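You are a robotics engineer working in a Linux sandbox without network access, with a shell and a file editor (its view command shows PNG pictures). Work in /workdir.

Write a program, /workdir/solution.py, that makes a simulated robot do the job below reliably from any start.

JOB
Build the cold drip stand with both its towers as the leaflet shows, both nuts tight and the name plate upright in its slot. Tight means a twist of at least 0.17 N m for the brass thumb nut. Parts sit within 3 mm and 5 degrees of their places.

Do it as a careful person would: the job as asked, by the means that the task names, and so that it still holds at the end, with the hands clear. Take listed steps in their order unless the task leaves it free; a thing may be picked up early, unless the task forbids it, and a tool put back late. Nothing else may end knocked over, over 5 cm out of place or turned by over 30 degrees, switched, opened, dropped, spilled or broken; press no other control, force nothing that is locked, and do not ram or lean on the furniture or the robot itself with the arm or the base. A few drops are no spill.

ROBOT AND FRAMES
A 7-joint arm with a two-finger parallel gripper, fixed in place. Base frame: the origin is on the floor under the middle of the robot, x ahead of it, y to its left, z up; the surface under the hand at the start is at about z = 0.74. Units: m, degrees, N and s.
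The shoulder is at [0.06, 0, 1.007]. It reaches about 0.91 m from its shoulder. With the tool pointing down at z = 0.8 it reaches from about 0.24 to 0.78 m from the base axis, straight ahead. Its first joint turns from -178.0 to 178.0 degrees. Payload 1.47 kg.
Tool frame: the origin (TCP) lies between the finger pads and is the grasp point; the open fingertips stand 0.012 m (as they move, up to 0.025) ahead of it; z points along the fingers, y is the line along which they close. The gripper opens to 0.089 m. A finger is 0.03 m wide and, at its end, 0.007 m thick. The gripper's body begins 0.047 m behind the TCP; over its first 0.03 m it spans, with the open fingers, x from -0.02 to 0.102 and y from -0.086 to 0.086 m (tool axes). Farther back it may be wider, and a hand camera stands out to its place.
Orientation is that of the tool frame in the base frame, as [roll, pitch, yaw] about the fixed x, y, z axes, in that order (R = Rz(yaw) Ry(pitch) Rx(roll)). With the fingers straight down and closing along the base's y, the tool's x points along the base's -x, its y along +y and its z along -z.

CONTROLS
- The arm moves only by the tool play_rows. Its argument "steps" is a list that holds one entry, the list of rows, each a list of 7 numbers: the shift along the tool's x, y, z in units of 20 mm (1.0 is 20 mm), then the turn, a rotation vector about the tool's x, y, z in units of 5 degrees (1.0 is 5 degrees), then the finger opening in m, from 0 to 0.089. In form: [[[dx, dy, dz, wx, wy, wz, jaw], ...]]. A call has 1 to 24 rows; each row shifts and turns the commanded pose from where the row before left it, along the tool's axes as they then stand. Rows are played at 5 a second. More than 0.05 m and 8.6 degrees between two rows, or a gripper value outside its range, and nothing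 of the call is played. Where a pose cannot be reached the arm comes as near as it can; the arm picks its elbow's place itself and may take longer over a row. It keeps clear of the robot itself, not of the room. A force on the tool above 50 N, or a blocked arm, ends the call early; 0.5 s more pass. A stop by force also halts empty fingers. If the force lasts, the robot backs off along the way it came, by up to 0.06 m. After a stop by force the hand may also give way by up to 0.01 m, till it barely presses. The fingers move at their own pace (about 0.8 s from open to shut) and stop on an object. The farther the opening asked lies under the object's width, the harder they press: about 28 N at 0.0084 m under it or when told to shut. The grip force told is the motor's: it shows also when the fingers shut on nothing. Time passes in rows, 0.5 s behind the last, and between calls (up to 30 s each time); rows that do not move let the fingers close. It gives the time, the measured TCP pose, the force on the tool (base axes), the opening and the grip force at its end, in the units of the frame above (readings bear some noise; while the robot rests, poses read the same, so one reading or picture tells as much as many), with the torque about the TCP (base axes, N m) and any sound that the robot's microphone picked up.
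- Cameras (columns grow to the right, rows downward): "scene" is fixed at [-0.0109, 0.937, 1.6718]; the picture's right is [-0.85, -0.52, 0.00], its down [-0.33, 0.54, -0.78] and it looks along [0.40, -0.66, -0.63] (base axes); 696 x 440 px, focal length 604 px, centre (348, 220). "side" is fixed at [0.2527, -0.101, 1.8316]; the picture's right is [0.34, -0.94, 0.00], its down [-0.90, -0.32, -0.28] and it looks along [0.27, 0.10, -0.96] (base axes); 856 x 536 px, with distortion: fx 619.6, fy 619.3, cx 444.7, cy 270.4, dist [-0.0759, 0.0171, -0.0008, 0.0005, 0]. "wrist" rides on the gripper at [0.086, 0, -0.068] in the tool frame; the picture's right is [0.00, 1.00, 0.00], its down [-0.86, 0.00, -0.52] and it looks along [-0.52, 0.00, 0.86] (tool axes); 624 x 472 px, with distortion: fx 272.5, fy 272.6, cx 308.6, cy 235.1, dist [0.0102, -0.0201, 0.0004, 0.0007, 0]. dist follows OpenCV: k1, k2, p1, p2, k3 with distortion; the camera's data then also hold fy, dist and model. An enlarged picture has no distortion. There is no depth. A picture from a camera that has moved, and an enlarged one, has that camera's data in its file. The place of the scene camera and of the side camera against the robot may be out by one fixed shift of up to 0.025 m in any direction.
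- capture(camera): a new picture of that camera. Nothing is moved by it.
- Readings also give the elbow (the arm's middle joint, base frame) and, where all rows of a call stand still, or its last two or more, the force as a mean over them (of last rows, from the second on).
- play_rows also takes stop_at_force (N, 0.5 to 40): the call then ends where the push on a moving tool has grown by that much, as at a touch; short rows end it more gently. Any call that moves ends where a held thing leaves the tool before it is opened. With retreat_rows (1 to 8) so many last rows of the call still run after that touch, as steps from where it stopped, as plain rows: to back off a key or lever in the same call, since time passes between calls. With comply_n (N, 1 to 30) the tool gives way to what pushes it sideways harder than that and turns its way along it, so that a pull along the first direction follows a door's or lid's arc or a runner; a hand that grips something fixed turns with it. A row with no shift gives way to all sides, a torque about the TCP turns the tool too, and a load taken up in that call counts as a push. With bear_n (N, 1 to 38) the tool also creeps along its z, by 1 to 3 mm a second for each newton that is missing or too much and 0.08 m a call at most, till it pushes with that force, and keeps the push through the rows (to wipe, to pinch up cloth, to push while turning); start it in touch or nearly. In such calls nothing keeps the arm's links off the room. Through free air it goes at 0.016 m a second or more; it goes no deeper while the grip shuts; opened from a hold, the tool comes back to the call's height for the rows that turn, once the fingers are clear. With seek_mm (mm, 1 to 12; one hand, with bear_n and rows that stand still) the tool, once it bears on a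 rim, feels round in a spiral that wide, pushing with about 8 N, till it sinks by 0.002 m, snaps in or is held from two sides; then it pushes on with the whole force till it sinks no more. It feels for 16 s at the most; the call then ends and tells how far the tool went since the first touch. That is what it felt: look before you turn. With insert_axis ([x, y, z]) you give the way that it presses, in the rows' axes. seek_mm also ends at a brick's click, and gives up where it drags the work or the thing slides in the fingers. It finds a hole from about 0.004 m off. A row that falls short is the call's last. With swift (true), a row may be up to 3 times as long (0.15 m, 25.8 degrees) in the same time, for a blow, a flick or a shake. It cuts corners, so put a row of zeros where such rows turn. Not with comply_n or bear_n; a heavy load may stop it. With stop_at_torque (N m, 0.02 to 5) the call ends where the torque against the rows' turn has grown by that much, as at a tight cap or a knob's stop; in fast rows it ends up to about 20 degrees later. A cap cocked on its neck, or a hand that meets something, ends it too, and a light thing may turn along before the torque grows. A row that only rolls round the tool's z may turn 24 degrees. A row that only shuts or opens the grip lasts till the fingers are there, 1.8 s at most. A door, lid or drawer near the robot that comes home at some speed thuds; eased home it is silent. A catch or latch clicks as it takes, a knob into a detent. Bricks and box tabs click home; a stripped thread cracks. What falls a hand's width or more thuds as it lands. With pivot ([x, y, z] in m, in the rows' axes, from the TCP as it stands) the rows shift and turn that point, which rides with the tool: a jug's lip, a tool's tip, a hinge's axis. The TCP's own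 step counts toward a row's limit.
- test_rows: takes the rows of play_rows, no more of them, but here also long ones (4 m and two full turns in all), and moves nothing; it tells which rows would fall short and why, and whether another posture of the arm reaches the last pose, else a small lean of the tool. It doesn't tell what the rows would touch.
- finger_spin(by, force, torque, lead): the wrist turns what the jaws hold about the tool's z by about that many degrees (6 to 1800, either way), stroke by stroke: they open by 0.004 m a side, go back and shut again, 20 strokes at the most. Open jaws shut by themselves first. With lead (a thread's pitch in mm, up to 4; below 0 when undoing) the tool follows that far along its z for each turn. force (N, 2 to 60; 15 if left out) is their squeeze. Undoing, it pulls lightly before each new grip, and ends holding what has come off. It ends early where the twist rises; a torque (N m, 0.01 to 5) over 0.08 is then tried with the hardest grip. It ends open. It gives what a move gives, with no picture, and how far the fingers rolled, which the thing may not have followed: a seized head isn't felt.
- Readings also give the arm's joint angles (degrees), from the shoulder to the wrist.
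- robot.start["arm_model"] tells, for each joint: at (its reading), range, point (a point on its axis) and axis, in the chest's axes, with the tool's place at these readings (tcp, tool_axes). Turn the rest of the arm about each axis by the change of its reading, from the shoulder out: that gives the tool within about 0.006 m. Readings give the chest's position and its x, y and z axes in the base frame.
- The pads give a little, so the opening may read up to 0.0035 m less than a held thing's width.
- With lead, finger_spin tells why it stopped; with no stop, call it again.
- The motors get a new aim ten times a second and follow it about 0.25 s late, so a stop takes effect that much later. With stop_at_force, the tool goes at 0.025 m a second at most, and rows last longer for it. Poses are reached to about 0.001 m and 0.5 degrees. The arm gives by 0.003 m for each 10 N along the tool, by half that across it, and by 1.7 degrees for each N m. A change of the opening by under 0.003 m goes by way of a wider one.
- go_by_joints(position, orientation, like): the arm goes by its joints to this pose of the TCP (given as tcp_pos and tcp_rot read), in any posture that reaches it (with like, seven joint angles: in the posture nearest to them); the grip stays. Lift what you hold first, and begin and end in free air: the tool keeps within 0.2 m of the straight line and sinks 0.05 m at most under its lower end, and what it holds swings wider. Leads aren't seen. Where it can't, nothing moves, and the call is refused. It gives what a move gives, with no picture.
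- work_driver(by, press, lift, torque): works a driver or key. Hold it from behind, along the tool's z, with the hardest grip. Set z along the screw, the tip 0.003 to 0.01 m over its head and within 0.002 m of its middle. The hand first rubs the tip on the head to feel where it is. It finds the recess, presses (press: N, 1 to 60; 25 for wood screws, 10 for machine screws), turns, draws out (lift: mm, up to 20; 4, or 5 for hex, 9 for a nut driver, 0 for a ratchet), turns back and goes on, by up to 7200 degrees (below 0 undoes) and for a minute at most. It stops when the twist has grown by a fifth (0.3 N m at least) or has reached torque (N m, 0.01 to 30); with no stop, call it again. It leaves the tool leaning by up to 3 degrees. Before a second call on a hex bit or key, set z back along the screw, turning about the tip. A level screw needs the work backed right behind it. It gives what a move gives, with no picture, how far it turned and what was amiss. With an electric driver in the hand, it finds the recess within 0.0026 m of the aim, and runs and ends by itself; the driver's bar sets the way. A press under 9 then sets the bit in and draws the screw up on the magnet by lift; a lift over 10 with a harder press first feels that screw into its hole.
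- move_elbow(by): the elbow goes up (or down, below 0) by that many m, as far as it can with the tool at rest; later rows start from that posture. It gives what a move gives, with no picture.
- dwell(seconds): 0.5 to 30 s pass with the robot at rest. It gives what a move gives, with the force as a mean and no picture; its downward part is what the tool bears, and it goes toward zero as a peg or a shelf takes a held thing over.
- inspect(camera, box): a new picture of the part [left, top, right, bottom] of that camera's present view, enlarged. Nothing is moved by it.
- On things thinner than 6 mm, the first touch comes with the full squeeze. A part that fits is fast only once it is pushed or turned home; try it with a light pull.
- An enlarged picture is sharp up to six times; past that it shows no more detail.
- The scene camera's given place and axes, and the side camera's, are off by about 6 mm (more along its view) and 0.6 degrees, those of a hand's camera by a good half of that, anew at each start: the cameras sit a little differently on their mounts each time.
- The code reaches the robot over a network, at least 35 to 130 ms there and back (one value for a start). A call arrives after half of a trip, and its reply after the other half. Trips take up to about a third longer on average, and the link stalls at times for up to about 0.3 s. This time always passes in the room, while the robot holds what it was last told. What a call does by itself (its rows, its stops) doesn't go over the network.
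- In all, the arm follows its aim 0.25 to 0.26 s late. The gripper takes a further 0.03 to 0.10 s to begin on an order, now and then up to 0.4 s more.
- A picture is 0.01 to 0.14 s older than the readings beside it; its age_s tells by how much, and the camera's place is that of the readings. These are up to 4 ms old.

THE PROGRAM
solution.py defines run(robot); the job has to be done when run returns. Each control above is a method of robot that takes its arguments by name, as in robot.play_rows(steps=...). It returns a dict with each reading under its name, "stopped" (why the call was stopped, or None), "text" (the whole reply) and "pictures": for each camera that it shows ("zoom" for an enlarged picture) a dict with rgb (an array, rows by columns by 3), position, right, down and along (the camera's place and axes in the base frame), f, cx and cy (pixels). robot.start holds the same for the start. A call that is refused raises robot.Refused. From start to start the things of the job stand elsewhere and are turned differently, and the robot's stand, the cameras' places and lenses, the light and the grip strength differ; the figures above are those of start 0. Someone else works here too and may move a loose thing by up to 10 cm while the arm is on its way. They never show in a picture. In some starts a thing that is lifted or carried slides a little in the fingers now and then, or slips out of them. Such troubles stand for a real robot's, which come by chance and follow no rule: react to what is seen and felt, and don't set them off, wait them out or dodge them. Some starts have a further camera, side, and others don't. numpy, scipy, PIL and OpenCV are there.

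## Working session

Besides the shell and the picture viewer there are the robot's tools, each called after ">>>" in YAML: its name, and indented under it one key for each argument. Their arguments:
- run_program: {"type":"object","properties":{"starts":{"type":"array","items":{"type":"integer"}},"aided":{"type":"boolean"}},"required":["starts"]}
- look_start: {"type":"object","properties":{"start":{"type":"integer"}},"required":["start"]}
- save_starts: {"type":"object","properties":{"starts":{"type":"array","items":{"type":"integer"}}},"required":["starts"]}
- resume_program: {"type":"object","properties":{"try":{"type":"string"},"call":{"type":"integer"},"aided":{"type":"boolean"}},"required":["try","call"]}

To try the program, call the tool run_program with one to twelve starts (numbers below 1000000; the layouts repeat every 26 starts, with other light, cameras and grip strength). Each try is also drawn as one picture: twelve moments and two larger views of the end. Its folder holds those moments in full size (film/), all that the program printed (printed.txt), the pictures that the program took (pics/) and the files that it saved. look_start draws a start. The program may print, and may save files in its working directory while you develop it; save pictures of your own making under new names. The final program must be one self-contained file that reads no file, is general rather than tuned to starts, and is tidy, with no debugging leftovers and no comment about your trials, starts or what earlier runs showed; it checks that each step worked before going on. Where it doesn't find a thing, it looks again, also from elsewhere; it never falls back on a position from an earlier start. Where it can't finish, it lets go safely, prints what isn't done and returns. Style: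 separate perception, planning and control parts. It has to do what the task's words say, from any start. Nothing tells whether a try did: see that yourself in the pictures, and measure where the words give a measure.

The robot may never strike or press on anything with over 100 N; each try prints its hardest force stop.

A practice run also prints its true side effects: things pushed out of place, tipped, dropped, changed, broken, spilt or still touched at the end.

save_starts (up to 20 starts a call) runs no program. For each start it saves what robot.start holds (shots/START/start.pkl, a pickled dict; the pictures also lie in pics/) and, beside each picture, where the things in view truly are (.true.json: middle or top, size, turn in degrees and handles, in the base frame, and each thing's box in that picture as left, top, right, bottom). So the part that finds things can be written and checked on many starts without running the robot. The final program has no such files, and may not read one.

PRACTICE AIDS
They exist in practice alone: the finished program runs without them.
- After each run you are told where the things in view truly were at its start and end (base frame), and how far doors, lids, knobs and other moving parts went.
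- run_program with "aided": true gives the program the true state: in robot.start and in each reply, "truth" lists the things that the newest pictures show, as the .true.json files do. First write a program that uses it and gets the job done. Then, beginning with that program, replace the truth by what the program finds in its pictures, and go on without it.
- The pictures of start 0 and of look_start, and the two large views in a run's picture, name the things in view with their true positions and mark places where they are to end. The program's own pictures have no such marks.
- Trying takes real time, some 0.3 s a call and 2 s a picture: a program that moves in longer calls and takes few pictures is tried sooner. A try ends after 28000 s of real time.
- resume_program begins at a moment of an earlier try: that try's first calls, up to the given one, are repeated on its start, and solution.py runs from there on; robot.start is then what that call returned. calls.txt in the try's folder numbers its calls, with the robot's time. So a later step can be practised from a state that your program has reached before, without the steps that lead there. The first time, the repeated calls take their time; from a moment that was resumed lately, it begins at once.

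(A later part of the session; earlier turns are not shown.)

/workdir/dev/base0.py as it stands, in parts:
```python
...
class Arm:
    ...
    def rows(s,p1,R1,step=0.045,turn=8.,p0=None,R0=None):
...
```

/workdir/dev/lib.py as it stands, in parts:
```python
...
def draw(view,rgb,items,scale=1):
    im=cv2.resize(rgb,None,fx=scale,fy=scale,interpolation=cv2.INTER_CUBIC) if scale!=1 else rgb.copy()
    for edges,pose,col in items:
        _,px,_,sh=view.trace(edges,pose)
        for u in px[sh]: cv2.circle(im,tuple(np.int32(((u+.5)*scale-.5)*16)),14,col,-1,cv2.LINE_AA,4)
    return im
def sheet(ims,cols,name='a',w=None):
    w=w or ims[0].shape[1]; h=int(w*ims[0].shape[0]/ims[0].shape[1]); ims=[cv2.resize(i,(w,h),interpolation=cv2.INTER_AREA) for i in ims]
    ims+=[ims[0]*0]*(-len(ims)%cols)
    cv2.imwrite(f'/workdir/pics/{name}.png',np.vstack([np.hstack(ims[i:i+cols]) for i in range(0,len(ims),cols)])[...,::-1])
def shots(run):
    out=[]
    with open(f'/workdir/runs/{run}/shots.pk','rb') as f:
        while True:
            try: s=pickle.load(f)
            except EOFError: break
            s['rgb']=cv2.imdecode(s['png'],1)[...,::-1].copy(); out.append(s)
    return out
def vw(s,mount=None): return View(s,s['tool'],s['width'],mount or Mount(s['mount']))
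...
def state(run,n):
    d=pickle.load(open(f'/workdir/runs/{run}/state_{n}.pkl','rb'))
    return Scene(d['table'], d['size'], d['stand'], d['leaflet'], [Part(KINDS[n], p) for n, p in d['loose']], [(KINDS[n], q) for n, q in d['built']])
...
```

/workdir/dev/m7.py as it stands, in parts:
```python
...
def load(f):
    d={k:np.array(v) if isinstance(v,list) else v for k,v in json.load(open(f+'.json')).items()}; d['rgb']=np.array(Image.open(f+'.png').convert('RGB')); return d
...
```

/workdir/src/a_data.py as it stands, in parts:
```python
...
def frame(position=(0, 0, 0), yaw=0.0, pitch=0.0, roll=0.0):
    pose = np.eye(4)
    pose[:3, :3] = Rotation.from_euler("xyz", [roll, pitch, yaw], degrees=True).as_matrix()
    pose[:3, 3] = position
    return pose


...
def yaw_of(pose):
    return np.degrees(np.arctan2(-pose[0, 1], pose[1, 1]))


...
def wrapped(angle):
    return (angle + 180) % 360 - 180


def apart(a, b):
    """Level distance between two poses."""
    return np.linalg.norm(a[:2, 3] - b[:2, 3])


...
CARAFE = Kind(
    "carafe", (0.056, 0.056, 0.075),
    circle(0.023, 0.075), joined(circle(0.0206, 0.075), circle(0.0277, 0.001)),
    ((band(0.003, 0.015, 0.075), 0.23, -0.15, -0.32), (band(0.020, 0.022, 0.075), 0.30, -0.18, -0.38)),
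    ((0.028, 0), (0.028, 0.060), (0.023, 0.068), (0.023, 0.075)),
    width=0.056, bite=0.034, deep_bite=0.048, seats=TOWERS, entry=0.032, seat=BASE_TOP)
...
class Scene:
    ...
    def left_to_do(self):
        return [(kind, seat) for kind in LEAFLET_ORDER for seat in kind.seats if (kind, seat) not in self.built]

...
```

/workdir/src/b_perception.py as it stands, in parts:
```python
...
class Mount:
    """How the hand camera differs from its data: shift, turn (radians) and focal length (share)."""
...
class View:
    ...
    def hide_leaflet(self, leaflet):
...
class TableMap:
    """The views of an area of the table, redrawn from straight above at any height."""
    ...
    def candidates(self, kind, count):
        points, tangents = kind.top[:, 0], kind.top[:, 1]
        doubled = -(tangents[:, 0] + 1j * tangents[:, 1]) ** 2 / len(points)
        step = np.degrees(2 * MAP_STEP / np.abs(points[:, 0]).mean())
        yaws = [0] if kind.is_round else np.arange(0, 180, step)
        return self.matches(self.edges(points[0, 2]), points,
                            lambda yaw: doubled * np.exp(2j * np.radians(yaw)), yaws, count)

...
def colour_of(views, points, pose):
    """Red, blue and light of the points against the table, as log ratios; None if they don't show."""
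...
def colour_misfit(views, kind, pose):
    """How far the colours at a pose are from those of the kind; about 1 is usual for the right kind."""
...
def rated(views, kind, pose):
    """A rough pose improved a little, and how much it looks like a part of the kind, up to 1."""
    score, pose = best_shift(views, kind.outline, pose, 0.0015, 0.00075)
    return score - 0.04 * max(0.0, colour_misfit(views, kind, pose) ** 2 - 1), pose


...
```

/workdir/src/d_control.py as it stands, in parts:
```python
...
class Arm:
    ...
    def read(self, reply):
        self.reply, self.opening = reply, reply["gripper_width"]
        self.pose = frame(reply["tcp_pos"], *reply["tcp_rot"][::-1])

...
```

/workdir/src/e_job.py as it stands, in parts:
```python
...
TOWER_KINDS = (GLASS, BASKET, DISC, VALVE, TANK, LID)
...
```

```bash
cd /workdir
grep -h -E "spin|twists" runs/017_start{5,8,9,10,11,12,14}/printed.txt | cut -c1-330 | sed 's/the twist at the wrist rose to the torque asked for/TORQUE/; s/0\.\([0-9]\)/.\1/g; s/, /,/g'; grep -h "set_jaw" runs/017_start{5,8,9,10,11,12,14}/printed.txt | grep -E "w 2[34]\.[0-9]/[1-9]" | awk '{print $(NF-4)}' | tr '\n' ' '
```

```text
    spin 117.0 [.4518,.4204,.9039] [179.6,-.1,-131.6] None 403.9
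    spin 1038.0 [.4517,.4203,.9009] [18.0,.3,-55.9] TORQUE 489.7
    twists [.08,.1,.09,.03,.09,.07,.17,.18,.27,.2,.22]
    spin 117.0 [.605,.2682,.905] [179.4,.4,-135.3] None 586.2
    spin 1035.0 [.6047,.2676,.9023] [-179.3,.5,1.8] None 671.9
    spin 1.0 [.6044,.2677,.9023] [-179.5,.5,-1.3] TORQUE 682.9
    twists [.18,.15,.2,.18,.18,.16,.17,.1,.09,.09,.07,.09,.02,.02,.09,.16,.17,.15,.21,.28,.27]
    spin 113.0 [.3456,.4558,.9037] [179.6,.5,-95.6] None 502.5
    spin 1031.0 [.3451,.4557,.9011] [-179.8,.5,-11.1] TORQUE 585.4
    twists [.05,-.01,.07,.11,.13,.16,.2,.18,.25,.23]
    spin 116.0 [.4985,.303,.904] [-179.9,-.3,-126.0] None 688.2
    spin 1006.0 [.4985,.3031,.9018] [179.6,.2,-6.4] TORQUE 764.2
    twists [.05,.05,-.02,.07,.16,.12,.18,.2,.26,.22]
    spin 116.0 [.5623,-.2399,.9046] [179.6,.1,148.6] None 379.3
    spin 1011.0 [.5619,-.2393,.901] [-179.7,.6,-106.0] TORQUE 453.8
    twists [.14,.11,.13,.09,.08,.07,.03,-.04,-.01,.06,.1,.11,.14,.23,.25,.23]
    spin 118.0 [.4095,-.3926,.9025] [-179.6,-.5,124.1] None 557.9
    spin 98.0 [.4097,-.3922,.9003] [179.3,.1,-94.5] TORQUE 632.6
    twists [.11,.08,.04,.07,.05,-.04,.03,.12,.15,.2,.25,.22]
    spin 111.0 [.4661,.2275,.9027] [179.7,.3,-12.2] None 423.3
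    spin 1031.0 [.4659,.2281,.8989] [-179.4,1.1,-51.8] TORQUE 498.5
    twists [.17,.17,.12,.14,.15,.12,.03,.03,.1,.03,.06,.09,.13,.05,.25,.25,.29]
    spin 112.0 [.5162,.1781,.9028] [-179.1,.8,-129.6] None 466.3
    spin 1031.0 [.5166,.1783,.8976] [-179.8,-1.2,-5.4] TORQUE 541.5
    twists [.12,.05,.06,-.02,.07,.17,.1,.24,.27,.29]
    spin 97.0 [.517,-.0374,.904] [-179.3,.1,-16.4] None 632.8
    spin 90.0 [.5172,-.0376,.9007] [-179.6,-.4,-16.7] None 692.1
    spin 301.0 [.5169,-.0375,.8999] [18.0,-.9,-63.2] TORQUE 725.6
    twists [.29,.21,.21]
    spin 113.0 [.2752,.5265,.9047] [179.7,.1,-95.2] None 531.2
    spin 108.0 [.2745,.5276,.9021] [18.0,.8,-95.5] None 599.7
    spin 534.0 [.2743,.5271,.9006] [179.8,-.1,145.1] None 67.0
    spin 2.0 [.2741,.5274,.9006] [179.9,-.1,139.1] TORQUE 681.4
    twists [.09,.1,.03,.04,.03,.01,-.03,-.04,.08,.1,.14,.18,.22,.16,.15,.19,.16,.03,.12,.13,.13,.11,.03,.04,.05,.06,-.03,-.06,.05,.1,.11,.15,.08,.11,.18,.15,.1,.16,.1,.1]
    twists [.09,.06,.04,.08,.05,.08,.02,.0,-.03,.09,.07,.16,.11,.14,.21,.15,.19,.11,.16,.08,.04,.08,.07,.01,.03,.03,.06,.04,-.09,.03,.1,.13,.16,.19,.19,.15,.17,.16,.16,.1]
    twists [.1,.09,.11,.07,.07,.03,.03,.06,-.02,.0,.06,.07,.12,.15,.24,.21,.15,.15,.17,.16,.17,.13,.07,.13,.08,.03,.06,.02,-.02,-.04,.04,.08,.1,.15,.17,.14,.19,.11,.15,.19]
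    spin 114.0 [.4273,.3738,.9031] [-179.5,.2,-105.8] None 895.8
    spin 90.0 [.4275,.3739,.8999] [-179.6,-.2,-105.7] None 955.0
    spin 281.0 [.4281,.3735,.8993] [-179.7,.5,16.5] TORQUE 1002.3
    twists [.06,.12,.11,.14,.2,.15,.06,.13,.12,.09,.12,.15,.11,.08,.08,.06,.06,.05,-.01,-.02,.03,.05,.12,.16,.22,.2,.24]
    spin 111.0 [.4665,.2278,.9029] [-179.9,-.2,-12.5] None 381.8
    spin 1053.0 [.4667,.228,.9002] [179.4,.2,-75.4] TORQUE 459.2
    twists [.09,.16,.08,.05,-.03,.09,.15,.2,.19,.27]
    spin 114.0 [.4669,.0122,.904] [-179.4,.5,-15.9] None 559.0
    spin 1031.0 [.467,.0118,.9006] [-179.7,-.8,-64.3] TORQUE 634.3
    twists [.08,.12,.15,.18,.24,.2,.28]
23.9/22 23.9/22 23.5/22 23.7/22 23.6/23 23.7/23 23.2/23 23.7/23 23.7/28 24.1/28 23.6/28 24.0/28 23.4/26 23.9/26 23.7/23 23.9/23 24.0/23 23.1/23 23.8/21 23.5/21 24.0/20 23.7/21 23.9/21 24.1/21 23.4/20 23.4/28 24.0/28 23.8/28 24.1/28 23.4/28 
```

```bash
cd /workdir; cat > dev/p13.py <<'E'
exec(open('/workdir/dev/lib.py').read())
run='017_start15'; S=shots(run); sc=state(run,0); m=Mount(S[12]['mount']); V=[vw(s,m) for s in S[:8]]
for v in V: v.hide_leaflet(sc.leaflet)
P=frame((.025,.549,.74)); print(np.linalg.inv(sc.table)@P[:,3],sc.table_size)
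print(rated(V,CARAFE,P)[0],colour_misfit(V,CARAFE,P),[colour_of(V,c[0],P) for c in CARAFE.colours])
tm=TableMap(V,sc.table,sc.table_size); print([ (p[:2,3].round(3)) for p in tm.candidates(CARAFE,24) if apart(p,P)<.05])
sheet([draw(V[i],S[i]['rgb'],[(CARAFE.outline,P,(255,0,0))]) for i in (0,1,7,6)],2,w=600)
E
python3 dev/p13.py
```

```text
[-0.55 -0.22  0.    1.  ] (1.3222894668579102, 0.7283199429512024)
0.26404867708078816 3.6595889378604265 [array([0.16, 0.05, 0.24], dtype=float32), array([0.14, 0.1 , 0.42], dtype=float32)]
[array([0.02, 0.55]), array([0.04, 0.54])]
```

View /workdir/pics/a.png

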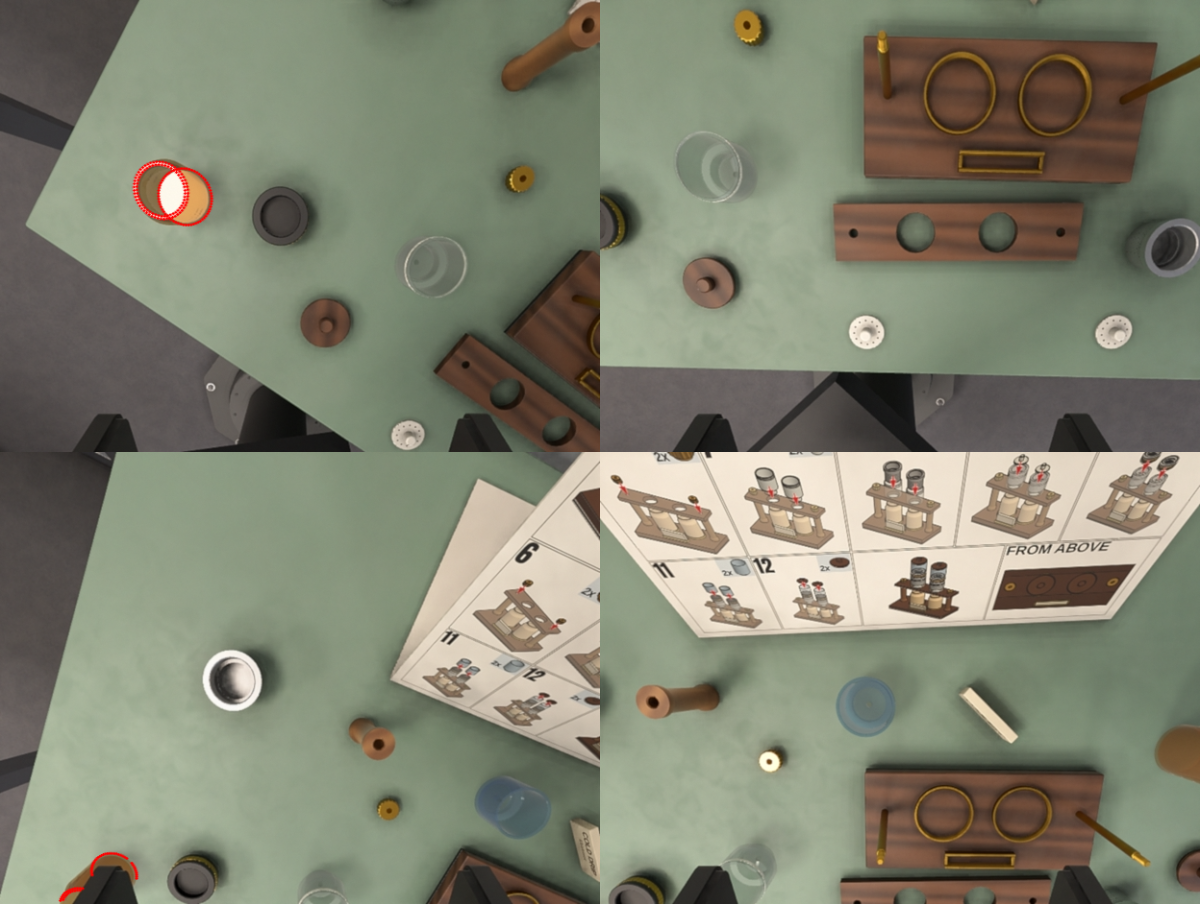

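```bash
cd /workdir; cat > dev/p14.py <<'E'
exec(open('/workdir/dev/lib.py').read())
import re
for run in sys.argv[1:]:
    S=shots(run); rows=[]; 
    txt=open(f'runs/{run}/printed.txt').read().split('== step ')[1:]
    for blk in txt:
        n=int(blk.split()[0]); 
        m=re.search(r'seat (.*?) \[(.*?)\]',blk)
        if not m or 'Looking' in blk: continue
        sc=state(run,n); kind,seat=sc.left_to_do()[0]; d=pickle.load(open(f'runs/{run}/state_{n}.pkl','rb'))
        found=np.array(m[2].split(),float); held=np.array(re.findall(r'short \S+ \[(.*?)\]',blk)[-1].split(),float)
        off=d['off'].get(seat,np.zeros(3))[:2]*1000*(kind in TOWER_KINDS[1:])*float(d.get('w',1))
        sh=int(re.findall(r'shot (\d+)',blk)[-1]); T=S[sh]['tool']
        diff=sc.stand[:2,:2]@found-(held+off)
        rows.append((kind.name.split()[-1][:4],T[:2,:2].T@diff,int(round(wrapped(yaw_of(T)-yaw_of(sc.stand))/180))))
    print(run,'mount',S[-1]['mount']*1000)
    print('  ',' '.join('%s%s(%.1f,%.1f)'%(k,'+-'[abs(f)],*v) for k,v,f in rows))
    a=np.array([v for k,v,f in rows if k not in('disc','nut','colu')]); print('   mean',a.mean(0),'std',a.std(0))
E
python3 dev/p14.py 017_start{5,8,9,11,12,14}; grep -h -o -E "(crack|thud|click)[a-z ]*" runs/017*/printed.txt | sort | uniq -c
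```

```text
017_start5 mount [ 1.02  3.46  5.6   0.24 -0.48 -0.83 -2.33]
   plat-(-0.0,0.1) cara-(-0.0,-0.0) cara+(0.1,-0.3) colu+(-1.2,-1.4) colu+(-0.3,-0.5) shel+(0.1,-0.4) nut+(0.4,-0.1) nut-(-0.1,-0.0) glas-(0.6,-0.1) glas-(0.0,-0.2) bask-(-0.3,-0.1) bask-(-0.1,0.3) disc-(-0.6,1.8) disc-(-0.3,-0.6) valv-(-0.5,-0.0) valv-(-0.9,0.0) tank-(-0.0,-0.1) tank-(0.0,-0.0) lid-(0.1,0.7) lid-(-0.2,0.0)
   mean [-0.07 -0.01] std [0.32 0.25]
017_start8 mount [ 4.29  2.89 -0.53  2.96 -0.76 -1.92 -4.02]
   plat+(0.1,-0.4) cara-(0.4,-0.1) cara+(0.2,-0.3) colu+(-1.3,-1.0) colu+(-0.1,-0.3) shel+(0.4,-0.4) nut+(-0.2,-0.2) nut+(0.0,0.0) glas-(0.7,0.6) glas-(0.2,-0.2) bask-(0.3,0.2) bask-(0.4,0.2) disc-(-0.9,1.1) disc-(0.6,-0.3) valv-(-0.1,-0.4) valv-(-0.0,-0.0) tank-(0.6,0.1) tank-(0.1,-0.1) lid-(0.4,0.2) lid+(0.2,-0.4)
   mean [ 0.27 -0.07] std [0.23 0.3 ]
017_start9 mount [ 3.88  1.2  -0.85  3.01 -4.56  2.16 -0.34]
   plat+(-0.2,-0.0) cara-(-0.1,-0.1) cara+(0.3,0.0) colu+(-0.0,-1.0) colu-(-0.1,0.2) shel-(-0.2,-0.1) nut+(0.6,-0.4) nut+(0.5,-0.4) glas+(0.4,-0.1) glas+(-0.2,-0.0) bask+(-0.2,-0.2) bask+(0.1,0.0)
   mean [-0.02 -0.05] std [0.25 0.08]
017_start11 mount [-4.71  2.13 -1.72  3.19 -4.21  4.82 -1.19]
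   plat-(0.4,-0.1) cara-(0.2,-0.2) cara+(0.2,-0.3) colu+(-0.3,-0.2) colu+(0.0,-0.8) shel+(0.1,-0.4) nut+(-0.1,-0.1) nut+(0.5,-0.2) glas+(0.2,-0.2) glas-(0.3,-0.3) bask-(-0.1,-0.1) bask-(-0.4,0.7) disc-(2.0,0.4) disc-(-0.3,0.3) valv-(-0.0,-0.4) valv+(-0.5,-0.7) tank+(0.8,-0.4) tank+(0.4,-0.3) lid+(0.4,-0.3) lid+(0.3,-0.2)
   mean [ 0.16 -0.22] std [0.33 0.29]
017_start12 mount [ 0.43 -1.1  -9.55 -1.24  1.09  4.03  2.44]
   plat+(-0.2,-0.4) cara-(-0.6,-0.7) cara+(-0.3,-0.4) colu+(-0.7,-1.6) colu+(-0.6,-0.4) shel+(-0.2,-0.5) nut-(0.5,0.2) nut-(0.4,-0.1) glas+(0.3,0.1) glas+(-0.0,-0.2) bask+(0.2,-0.2) bask+(-0.4,-0.4) disc+(-0.1,-0.9) disc+(-0.8,-1.2) valv+(-0.0,-0.4) valv+(-0.6,-0.5) tank+(-0.1,-0.3) tank-(0.2,-0.5) lid-(-0.4,-0.4) lid-(0.1,-0.3)
   mean [-0.14 -0.36] std [0.28 0.17]
017_start14 mount [-2.45 -1.19 -3.39 -3.84 -3.54  2.46 -0.23]
   plat-(-0.4,-0.3) cara-(0.3,-0.3) cara+(0.2,0.3) colu+(0.4,-0.2) colu+(-0.6,-1.0) shel+(-0.3,-0.5) nut+(0.3,-0.0) nut+(-0.1,-0.0) glas+(-0.5,-1.3) glas+(0.3,-0.2) bask+(0.3,-0.2) bask+(0.1,-0.1) disc+(-0.9,-0.1) disc+(-2.0,-1.3) valv+(-0.3,-0.5) valv+(-0.6,-0.1) tank+(-0.1,-0.8) tank+(-0.2,-0.2) lid+(0.4,-0.1) lid+(0.1,-0.2)
   mean [-0.05 -0.31] std [0.32 0.36]
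```

```bash
cd /workdir && wc -l src/*.py && ls dev runs
```

```text
  364 src/a_data.py
  354 src/b_perception.py
  364 src/c_planning.py
  171 src/d_control.py
  280 src/e_job.py
 1533 total
dev:
base0.py
cal008.pkl
callno.py
cand.pkl
ed.py
fit0.pkl
hooks.py
lib.py
m1.py
m10.py
m11.py
m2.py
m3.py
m4.py
m5.py
m6.py
m7.py
m8.py
m9.py
p1.py
p10.py
p11.py
p12.py
p13.py
p14.py
p2.py
p3.py
p4.py
p5.py
p6.py
p7.py
p8.py
p9.py
q1.py
q2.py
scenes.pkl
tab.py
x1.py
x2.py
x5.py
x6.py

runs:
003_start0
004_start17
005_start0
006_start0
007_start0
008_start0
008_start1
008_start2
008_start3
008_start4
008_start5
010_start0
011_start0
012_start0
013_start0
013_start1
013_start2
014_start13
014_start2
015_start1
015_start3
015_start4
015_start5
015_start6
015_start7
016_start7
017_start10
017_start11
017_start12
017_start14
017_start15
017_start5
017_start8
017_start9
018_start9
019_start9
```

```bash
cd /workdir && cat src/a_data.py
```

```text
"""Builds the cold drip stand in the order of its leaflet.

The hand camera surveys the table and is calibrated on the stand's base. Each part is then looked
at closely, picked from above, checked in the hand, lowered by touch and checked in its place.
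Parts that can't be picked from above are first set down on a free spot.

Units are m, degrees, N and s. Poses are 4 x 4 matrices in the robot's base frame.
"""
from collections import Counter
from contextlib import suppress
from copy import copy
from dataclasses import dataclass, field, replace
from functools import cache, cached_property
from typing import NamedTuple

import cv2
import numpy as np
from scipy import fft, ndimage
from scipy.optimize import least_squares
from scipy.spatial.transform import Rotation

# ======================================================================================
# Geometry
# ======================================================================================


def frame(position=(0, 0, 0), yaw=0.0, pitch=0.0, roll=0.0):
    pose = np.eye(4)
    pose[:3, :3] = Rotation.from_euler("xyz", [roll, pitch, yaw], degrees=True).as_matrix()
    pose[:3, 3] = position
    return pose


def shifted(pose, shift):
    pose = pose.copy()
    pose[:3, 3] += shift
    return pose


def raised(pose, height):
    return shifted(pose, (0, 0, height))


def carried(pose, points):
    return np.asarray(points) @ pose[:3, :3].T + pose[:3, 3]


def yaw_of(pose):
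    return np.degrees(np.arctan2(-pose[0, 1], pose[1, 1]))


def tilt_of(pose):
    return np.degrees(np.arccos(np.clip(pose[2, 2], -1, 1)))


def turn_between(a, b):
    """The rotation vector from one pose to another, in the axes of the first."""
    return Rotation.from_matrix(a[:3, :3].T @ b[:3, :3]).as_rotvec(degrees=True)


def standing(pose, z=None):
    """The pose set upright, on the table or at a height."""
    return frame((*pose[:2, 3], TABLE_Z if z is None else z), yaw_of(pose))


def wrapped(angle):
    return (angle + 180) % 360 - 180


def apart(a, b):
    """Level distance between two poses."""
    return np.linalg.norm(a[:2, 3] - b[:2, 3])


def spaced(low, high, step):
    return np.linspace(low, high, int(np.ceil(abs(high - low) / step - 1e-9)) + 1)


def lattice(*axes):
    return np.stack(np.meshgrid(*axes, indexing="ij"), -1).reshape(-1, len(axes))


def ring_points(radius, z, count=24, x=0.0):
    angles = np.linspace(0, 2 * np.pi, count, endpoint=False)
    return np.stack([x + radius * np.cos(angles), radius * np.sin(angles), np.full(count, z)], 1)


# An edge is an array of samples, each [point, tangent, facing]. An outline is a function that gives
# the samples that show to an eye.
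UP = np.array([0.0, 0.0, 1.0])


def circle(radius, z, x=0.0, on_wall=False):
    count = int(np.clip(radius * 2400, 16, 64))
    outward = ring_points(1.0, 0.0, count)
    facing = outward if on_wall else np.tile(UP, (count, 1))
    return np.stack([ring_points(radius, z, count, x), np.cross(UP, outward), facing], 1)


def rectangle(half_length, front, back, z, step):
    corners = np.array([[-half_length, front, z], [half_length, front, z],
                        [half_length, back, z], [-half_length, back, z]])
    samples = []
    for start, end in zip(corners, np.roll(corners, -1, 0)):
        length = np.linalg.norm(end - start)
        for share in np.linspace(0, 1, max(8, int(length / step)))[1:-1]:
            samples.append([start + share * (end - start), (end - start) / length, UP])
    return np.array(samples)


def joined(*edges):
    return np.concatenate(edges)


def shown_to(eye, edge):
    return edge[((eye - edge[:, 0]) * edge[:, 2]).sum(1) > 0.01]


# ======================================================================================
# The kit
# ======================================================================================

TABLE_Z = 0.74
TOWER_X, ROD_X, SLOT_Y = 0.043, 0.108, -0.055
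TOWERS, RODS = ((-TOWER_X, 0), (TOWER_X, 0)), ((-ROD_X, 0), (ROD_X, 0))
BASE_TOP, BASE_MIDDLE_Y, ROD_TOP = 0.024, -0.012, 0.147
LEAFLET_HALF_WIDTH, LEAFLET_TOP, LEAFLET_DEPTH = 0.21, (0.14, 0.27), 0.21


@dataclass(frozen=True, eq=False)
class Kind:
    """A kind of part. Its frame lies in the middle of its foot, with x along it if it is long."""
    name: str
    size: tuple         # length, breadth, height
    top: np.ndarray     # the level edges that are searched for, all at one height
    more: np.ndarray    # further edges that help to fit its pose
    colours: tuple      # (points, red, blue, light): log ratios against the table's colour
    profile: tuple = ()  # radius and height of each corner of a round part's wall, from the foot up
    width: float = 0    # between the finger pads
    bite: float = 0     # how far the fingertips reach under its top
    deep_bite: float = 0  # the same where it is only moved on the table
    seats: tuple = ()   # x, y in the stand's frame: x along the stand, y toward its back
    entry: float = 0    # height over the table of what it has to go into or onto
    seat: float = 0     # height of its foot over the table when it sits
    let_go: float = 0   # how far over its seat the lowering ends

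    @property
    def height(self):
        return self.size[2]

    @property
    def is_round(self):
        return self.size[0] == self.size[1]

    @property
    def waist(self):
        """The heights between which it is widest."""
        widest = [z for radius, z in self.profile if radius > self.size[0] / 2 - 0.001] or [0.010, self.height]
        margin = min(0.006, (widest[-1] - widest[0]) / 2)
        return widest[0] + margin, widest[-1] - margin

    def outline(self, eye):
        """The outline of the upright part, seen from above."""
        return shown_to(eye, joined(self.top, self.more))

    @cached_property
    def surface(self):
        """Points on the top and the sides of the cylinder or box around it."""
        length, breadth, height = self.size
        heights = spaced(0, height, 0.008)
        if self.is_round:
            rings = [(length / 2, z) for z in heights] + [(r, height) for r in spaced(0, length / 2, 0.008)[:-1]]
            return np.concatenate([ring_points(r, z, int(r * 800) + 1) for r, z in rings])
        points = lattice(spaced(-length / 2, length / 2, 0.008), spaced(-breadth / 2, breadth / 2, 0.008), heights)
        return points[(np.abs(points) > np.array([length / 2, breadth / 2, height]) - 1e-6).any(1)]


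def band(inner, outer, z):
    return np.concatenate([ring_points(r, z, 16) for r in np.linspace(inner, outer, 3)])


def strips(half_length, ys, z):
    return lattice(np.linspace(-half_length, half_length, 16), ys, [z])


BASE = Kind(
    "base", (0.260, 0.115, BASE_TOP),
    rectangle(0.130, -0.0695, 0.0453, 0.0232, 0.004),
    joined(*[circle(r, 0.0312, x) for r in (0.030, 0.032) for x in (-TOWER_X, TOWER_X)],
           rectangle(0.039, -0.064, -0.046, 0.0327, 0.004)),
    ((strips(0.12, (-0.039, 0.039), BASE_TOP), 0.38, -0.04, -0.57),))
PLATE = Kind(
    "name plate", (0.072, 0.010, 0.033),
    rectangle(0.0358, -0.005, 0.005, 0.0328, 0.002), np.zeros((0, 3, 3)),
    ((strips(0.03, (-0.002, 0, 0.002), 0.033), 0.17, 0.0, 0.39),),
    width=0.010, bite=0.020, deep_bite=0.025, seats=((0, SLOT_Y),), entry=0.034, seat=BASE_TOP)
CARAFE = Kind(
    "carafe", (0.056, 0.056, 0.075),
    circle(0.023, 0.075), joined(circle(0.0206, 0.075), circle(0.0277, 0.001)),
    ((band(0.003, 0.015, 0.075), 0.23, -0.15, -0.32), (band(0.020, 0.022, 0.075), 0.30, -0.18, -0.38)),
    ((0.028, 0), (0.028, 0.060), (0.023, 0.068), (0.023, 0.075)),
    width=0.056, bite=0.034, deep_bite=0.048, seats=TOWERS, entry=0.032, seat=BASE_TOP)
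COLUMN = Kind(
    "column", (0.028, 0.028, 0.096),
    joined(circle(0.0139, 0.096), circle(0.0044, 0.0954)), circle(0.0139, 0.0, on_wall=True),
    ((band(0.008, 0.012, 0.096), 0.41, -0.17, -0.25),),
    ((0.014, 0), (0.014, 0.096)),
    width=0.027, bite=0.030, deep_bite=0.034, seats=RODS, entry=ROD_TOP, seat=BASE_TOP)
SHELF = Kind(
    "shelf", (0.260, 0.058, 0.012),
    joined(*[circle(0.0206, 0.012, x) for x in (-TOWER_X, TOWER_X)],
           *[circle(0.0048, 0.012, x) for x in (-ROD_X, ROD_X)],
           rectangle(0.130, -0.029, 0.029, 0.012, 0.005)), np.zeros((0, 3, 3)),
    ((strips(0.12, (-0.025, 0.025), 0.012), 0.39, -0.04, -0.38),),
    width=0.058, bite=0.0105, deep_bite=0.0105, seats=((0, 0),), entry=ROD_TOP, seat=0.120)
NUT = Kind(
    "thumb nut", (0.024, 0.024, 0.016),
    joined(circle(0.0108, 0.016), circle(0.0033, 0.016)), circle(0.0112, 0.0035, on_wall=True),
    ((band(0.005, 0.009, 0.016), 0.32, -0.70, -0.05),),
    ((0.0117, 0), (0.0117, 0.016)),
    width=0.024, bite=0.012, deep_bite=0.013, seats=RODS, entry=ROD_TOP, seat=0.132, let_go=0.006)
GLASS = Kind(
    "brew glass", (0.056, 0.056, 0.068),
    circle(0.0283, 0.060), joined(circle(0.0281, 0.0643), circle(0.028, 0.0681), circle(0.028, 0.021, on_wall=True)),
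    ((band(0.003, 0.020, 0.068), 0.04, 0.04, -0.09),),
    ((0.020, 0), (0.020, 0.020), (0.028, 0.020), (0.028, 0.068)),
    width=0.056, bite=0.032, deep_bite=0.040, seats=TOWERS, entry=0.132, seat=0.112)
BASKET = Kind(
    "filter basket", (0.056, 0.056, 0.044),
    joined(circle(0.0281, 0.0442), circle(0.0213, 0.043)), circle(0.028, 0.0365, on_wall=True),
    ((band(0.024, 0.0265, 0.044), 0.13, 0.12, 0.20), (band(0.003, 0.018, 0.044), 0.13, 0.12, -0.79)),
    ((0.024, 0), (0.024, 0.036), (0.028, 0.036), (0.028, 0.044)),
    width=0.056, bite=0.0075, deep_bite=0.024, seats=TOWERS, entry=0.180, seat=0.144)
DISC = Kind(
    "spreader disc", (0.041, 0.041, 0.017),
    circle(0.0204, 0.0035), circle(0.0056, 0.017),
    ((band(0.009, 0.018, 0.003), 0.15, 0.08, 0.37),),
    ((0.0204, 0), (0.0204, 0.0035), (0.006, 0.0035), (0.006, 0.017)),
    width=0.013, bite=0.010, deep_bite=0.012, seats=TOWERS, entry=0.188, seat=0.168, let_go=0.0145)
VALVE = Kind(
    "drip valve", (0.056, 0.056, 0.029),
    joined(circle(0.0278, 0.029), circle(0.0192, 0.0288)), circle(0.028, 0.0145, on_wall=True),
    ((band(0.022, 0.026, 0.029), 0.14, 0.12, -0.70), (band(0.003, 0.016, 0.029), 0.15, 0.12, -0.90)),
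    ((0.0205, 0), (0.0205, 0.0075), (0.028, 0.0075), (0.028, 0.029)),
    width=0.056, bite=0.018, deep_bite=0.024, seats=TOWERS, entry=0.188, seat=0.1805)
TANK = Kind(
    "water tank", (0.056, 0.056, 0.058),
    circle(0.028, 0.0581), joined(circle(0.025, 0.0571), circle(0.028, 0.010, on_wall=True)),
    ((band(0.003, 0.026, 0.058), -0.07, 0.16, -0.23),),
    ((0.0185, 0), (0.0185, 0.0075), (0.028, 0.0075), (0.028, 0.058)),
    width=0.056, bite=0.032, deep_bite=0.040, seats=TOWERS, entry=0.2095, seat=0.202)
LID = Kind(
    "tank lid", (0.056, 0.056, 0.024),
    circle(0.0279, 0.0115), joined(circle(0.0064, 0.0243), circle(0.0279, 0.0076, on_wall=True)),
    ((band(0.003, 0.025, 0.012), 0.38, -0.04, -0.62),),
    ((0.0245, 0), (0.0245, 0.007), (0.028, 0.007), (0.028, 0.0115), (0.007, 0.0115), (0.007, 0.024)),
    width=0.016, bite=0.010, deep_bite=0.010, seats=TOWERS, entry=0.260, seat=0.253)
LEAFLET_ORDER = (PLATE, CARAFE, COLUMN, SHELF, NUT, GLASS, BASKET, DISC, VALVE, TANK, LID)


@dataclass(eq=False)
class Part:
    kind: Kind
    pose: np.ndarray

    @property
    def points(self):
        return carried(self.pose, self.kind.surface)

    @property
    def middle(self):
        return carried(self.pose, (0, 0, self.kind.height / 2))

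    @property
    def top(self):
        return self.points[:, 2].max()

    @property
    def has_fallen(self):
        return tilt_of(self.pose) > 25

    def gap_to(self, points):
        """Distance of points from the cylinder or box around the part, below zero inside it."""
        half = np.array(self.kind.size) / 2
        local = np.abs(carried(np.linalg.inv(self.pose), points) - (0, 0, half[2]))
        if self.kind.is_round:
            local, half = np.stack([np.hypot(local[..., 0], local[..., 1]), local[..., 2]], -1), half[1:]
        return np.linalg.norm(np.maximum(local - half, 0), axis=-1) + np.minimum((local - half).max(-1), 0)


@dataclass
class Scene:
    """What is known of the table. The frames of table, stand and leaflet have y away from the robot."""
    table: np.ndarray
    table_size: tuple
    stand: np.ndarray = None
    leaflet: np.ndarray = None
    loose: list = field(default_factory=list)
    built: list = field(default_factory=list)   # (kind, seat) of what sits on the stand

    def seat_pose(self, kind, seat):
        return self.stand @ frame((*seat, kind.seat))

    def base(self):
        return Part(BASE, self.stand @ frame((0, BASE_MIDDLE_Y, 0)))

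    def built_parts(self):
        return [Part(kind, self.seat_pose(kind, seat)) for kind, seat in self.built]

    def left_to_do(self):
        return [(kind, seat) for kind in LEAFLET_ORDER for seat in kind.seats if (kind, seat) not in self.built]

    def without(self, *parts):
        return replace(self, loose=[part for part in self.loose if part not in parts])

    def on_table(self, points, margin=0.0):
        local = carried(np.linalg.inv(self.table), points)[..., :2]
        return (np.abs(local) <= np.array(self.table_size) / 2 - margin).all(-1)


# ======================================================================================
# The robot
# ======================================================================================

SHOULDER = np.array([0.06, 0.0, 1.007])
UPPER_ARM, FOREARM, FOREARM_KINK = 0.2977, 0.3512, np.radians(12.75)
WRIST_BACK, WRIST_ASIDE = 0.247, 0.076
WIDEST = 0.089
PAD_HALF_WIDTH = 0.015
CAMERA_AT = np.array([0.086, 0.0, -0.0685])
CAMERA_AXES = np.array([[0, 1, 0], [-0.8558, 0, -0.5173], [-0.5173, 0, 0.8558]]).T


def tool_pose(position, yaw, lean=0.0, roll=0.0):
    """Fingers down, the camera on the side of the yaw, and the fingers swung that way by the lean."""
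    return frame(position, yaw, -lean, 180 + roll)


def fingertip(opening):
    """How far the fingertips stand ahead of the TCP."""
    return np.sqrt(0.055 ** 2 - (opening / 2 - 0.009) ** 2) - 0.030


def finger_boxes(opening):
    """One finger, as boxes [low corner, high corner] in the tool frame. The other is its mirror."""
    tip, y = fingertip(opening), opening / 2
    return np.array([
        [[-0.015, y, tip - 0.045], [0.015, y + 0.007, tip]],
        [[-0.010, y, tip - 0.048], [0.010, y + 0.014, tip - 0.008]],
        [[-0.015, y, tip - 0.060], [0.015, y + 0.029, tip - 0.036]],
        [[-0.012, y, -0.095], [0.012, y + 0.048, -0.030 - 0.35 * opening]]])


PALM_BOXES = np.array([
    [[-0.024, -0.052, -0.080], [0.030, 0.052, -0.047]],
    [[-0.040, -0.052, -0.170], [0.040, 0.052, -0.075]],
    [[-0.058, -0.019, -0.138], [-0.030, 0.019, -0.090]],
    [[0.030, -0.020, -0.110], [0.115, 0.020, -0.058]]])


def corners(boxes):
    """The corners of boxes and of their mirrors."""
    points = np.concatenate([lattice(*box.T) for box in boxes])
    return np.r_[points, points * (1, -1, 1)]
```

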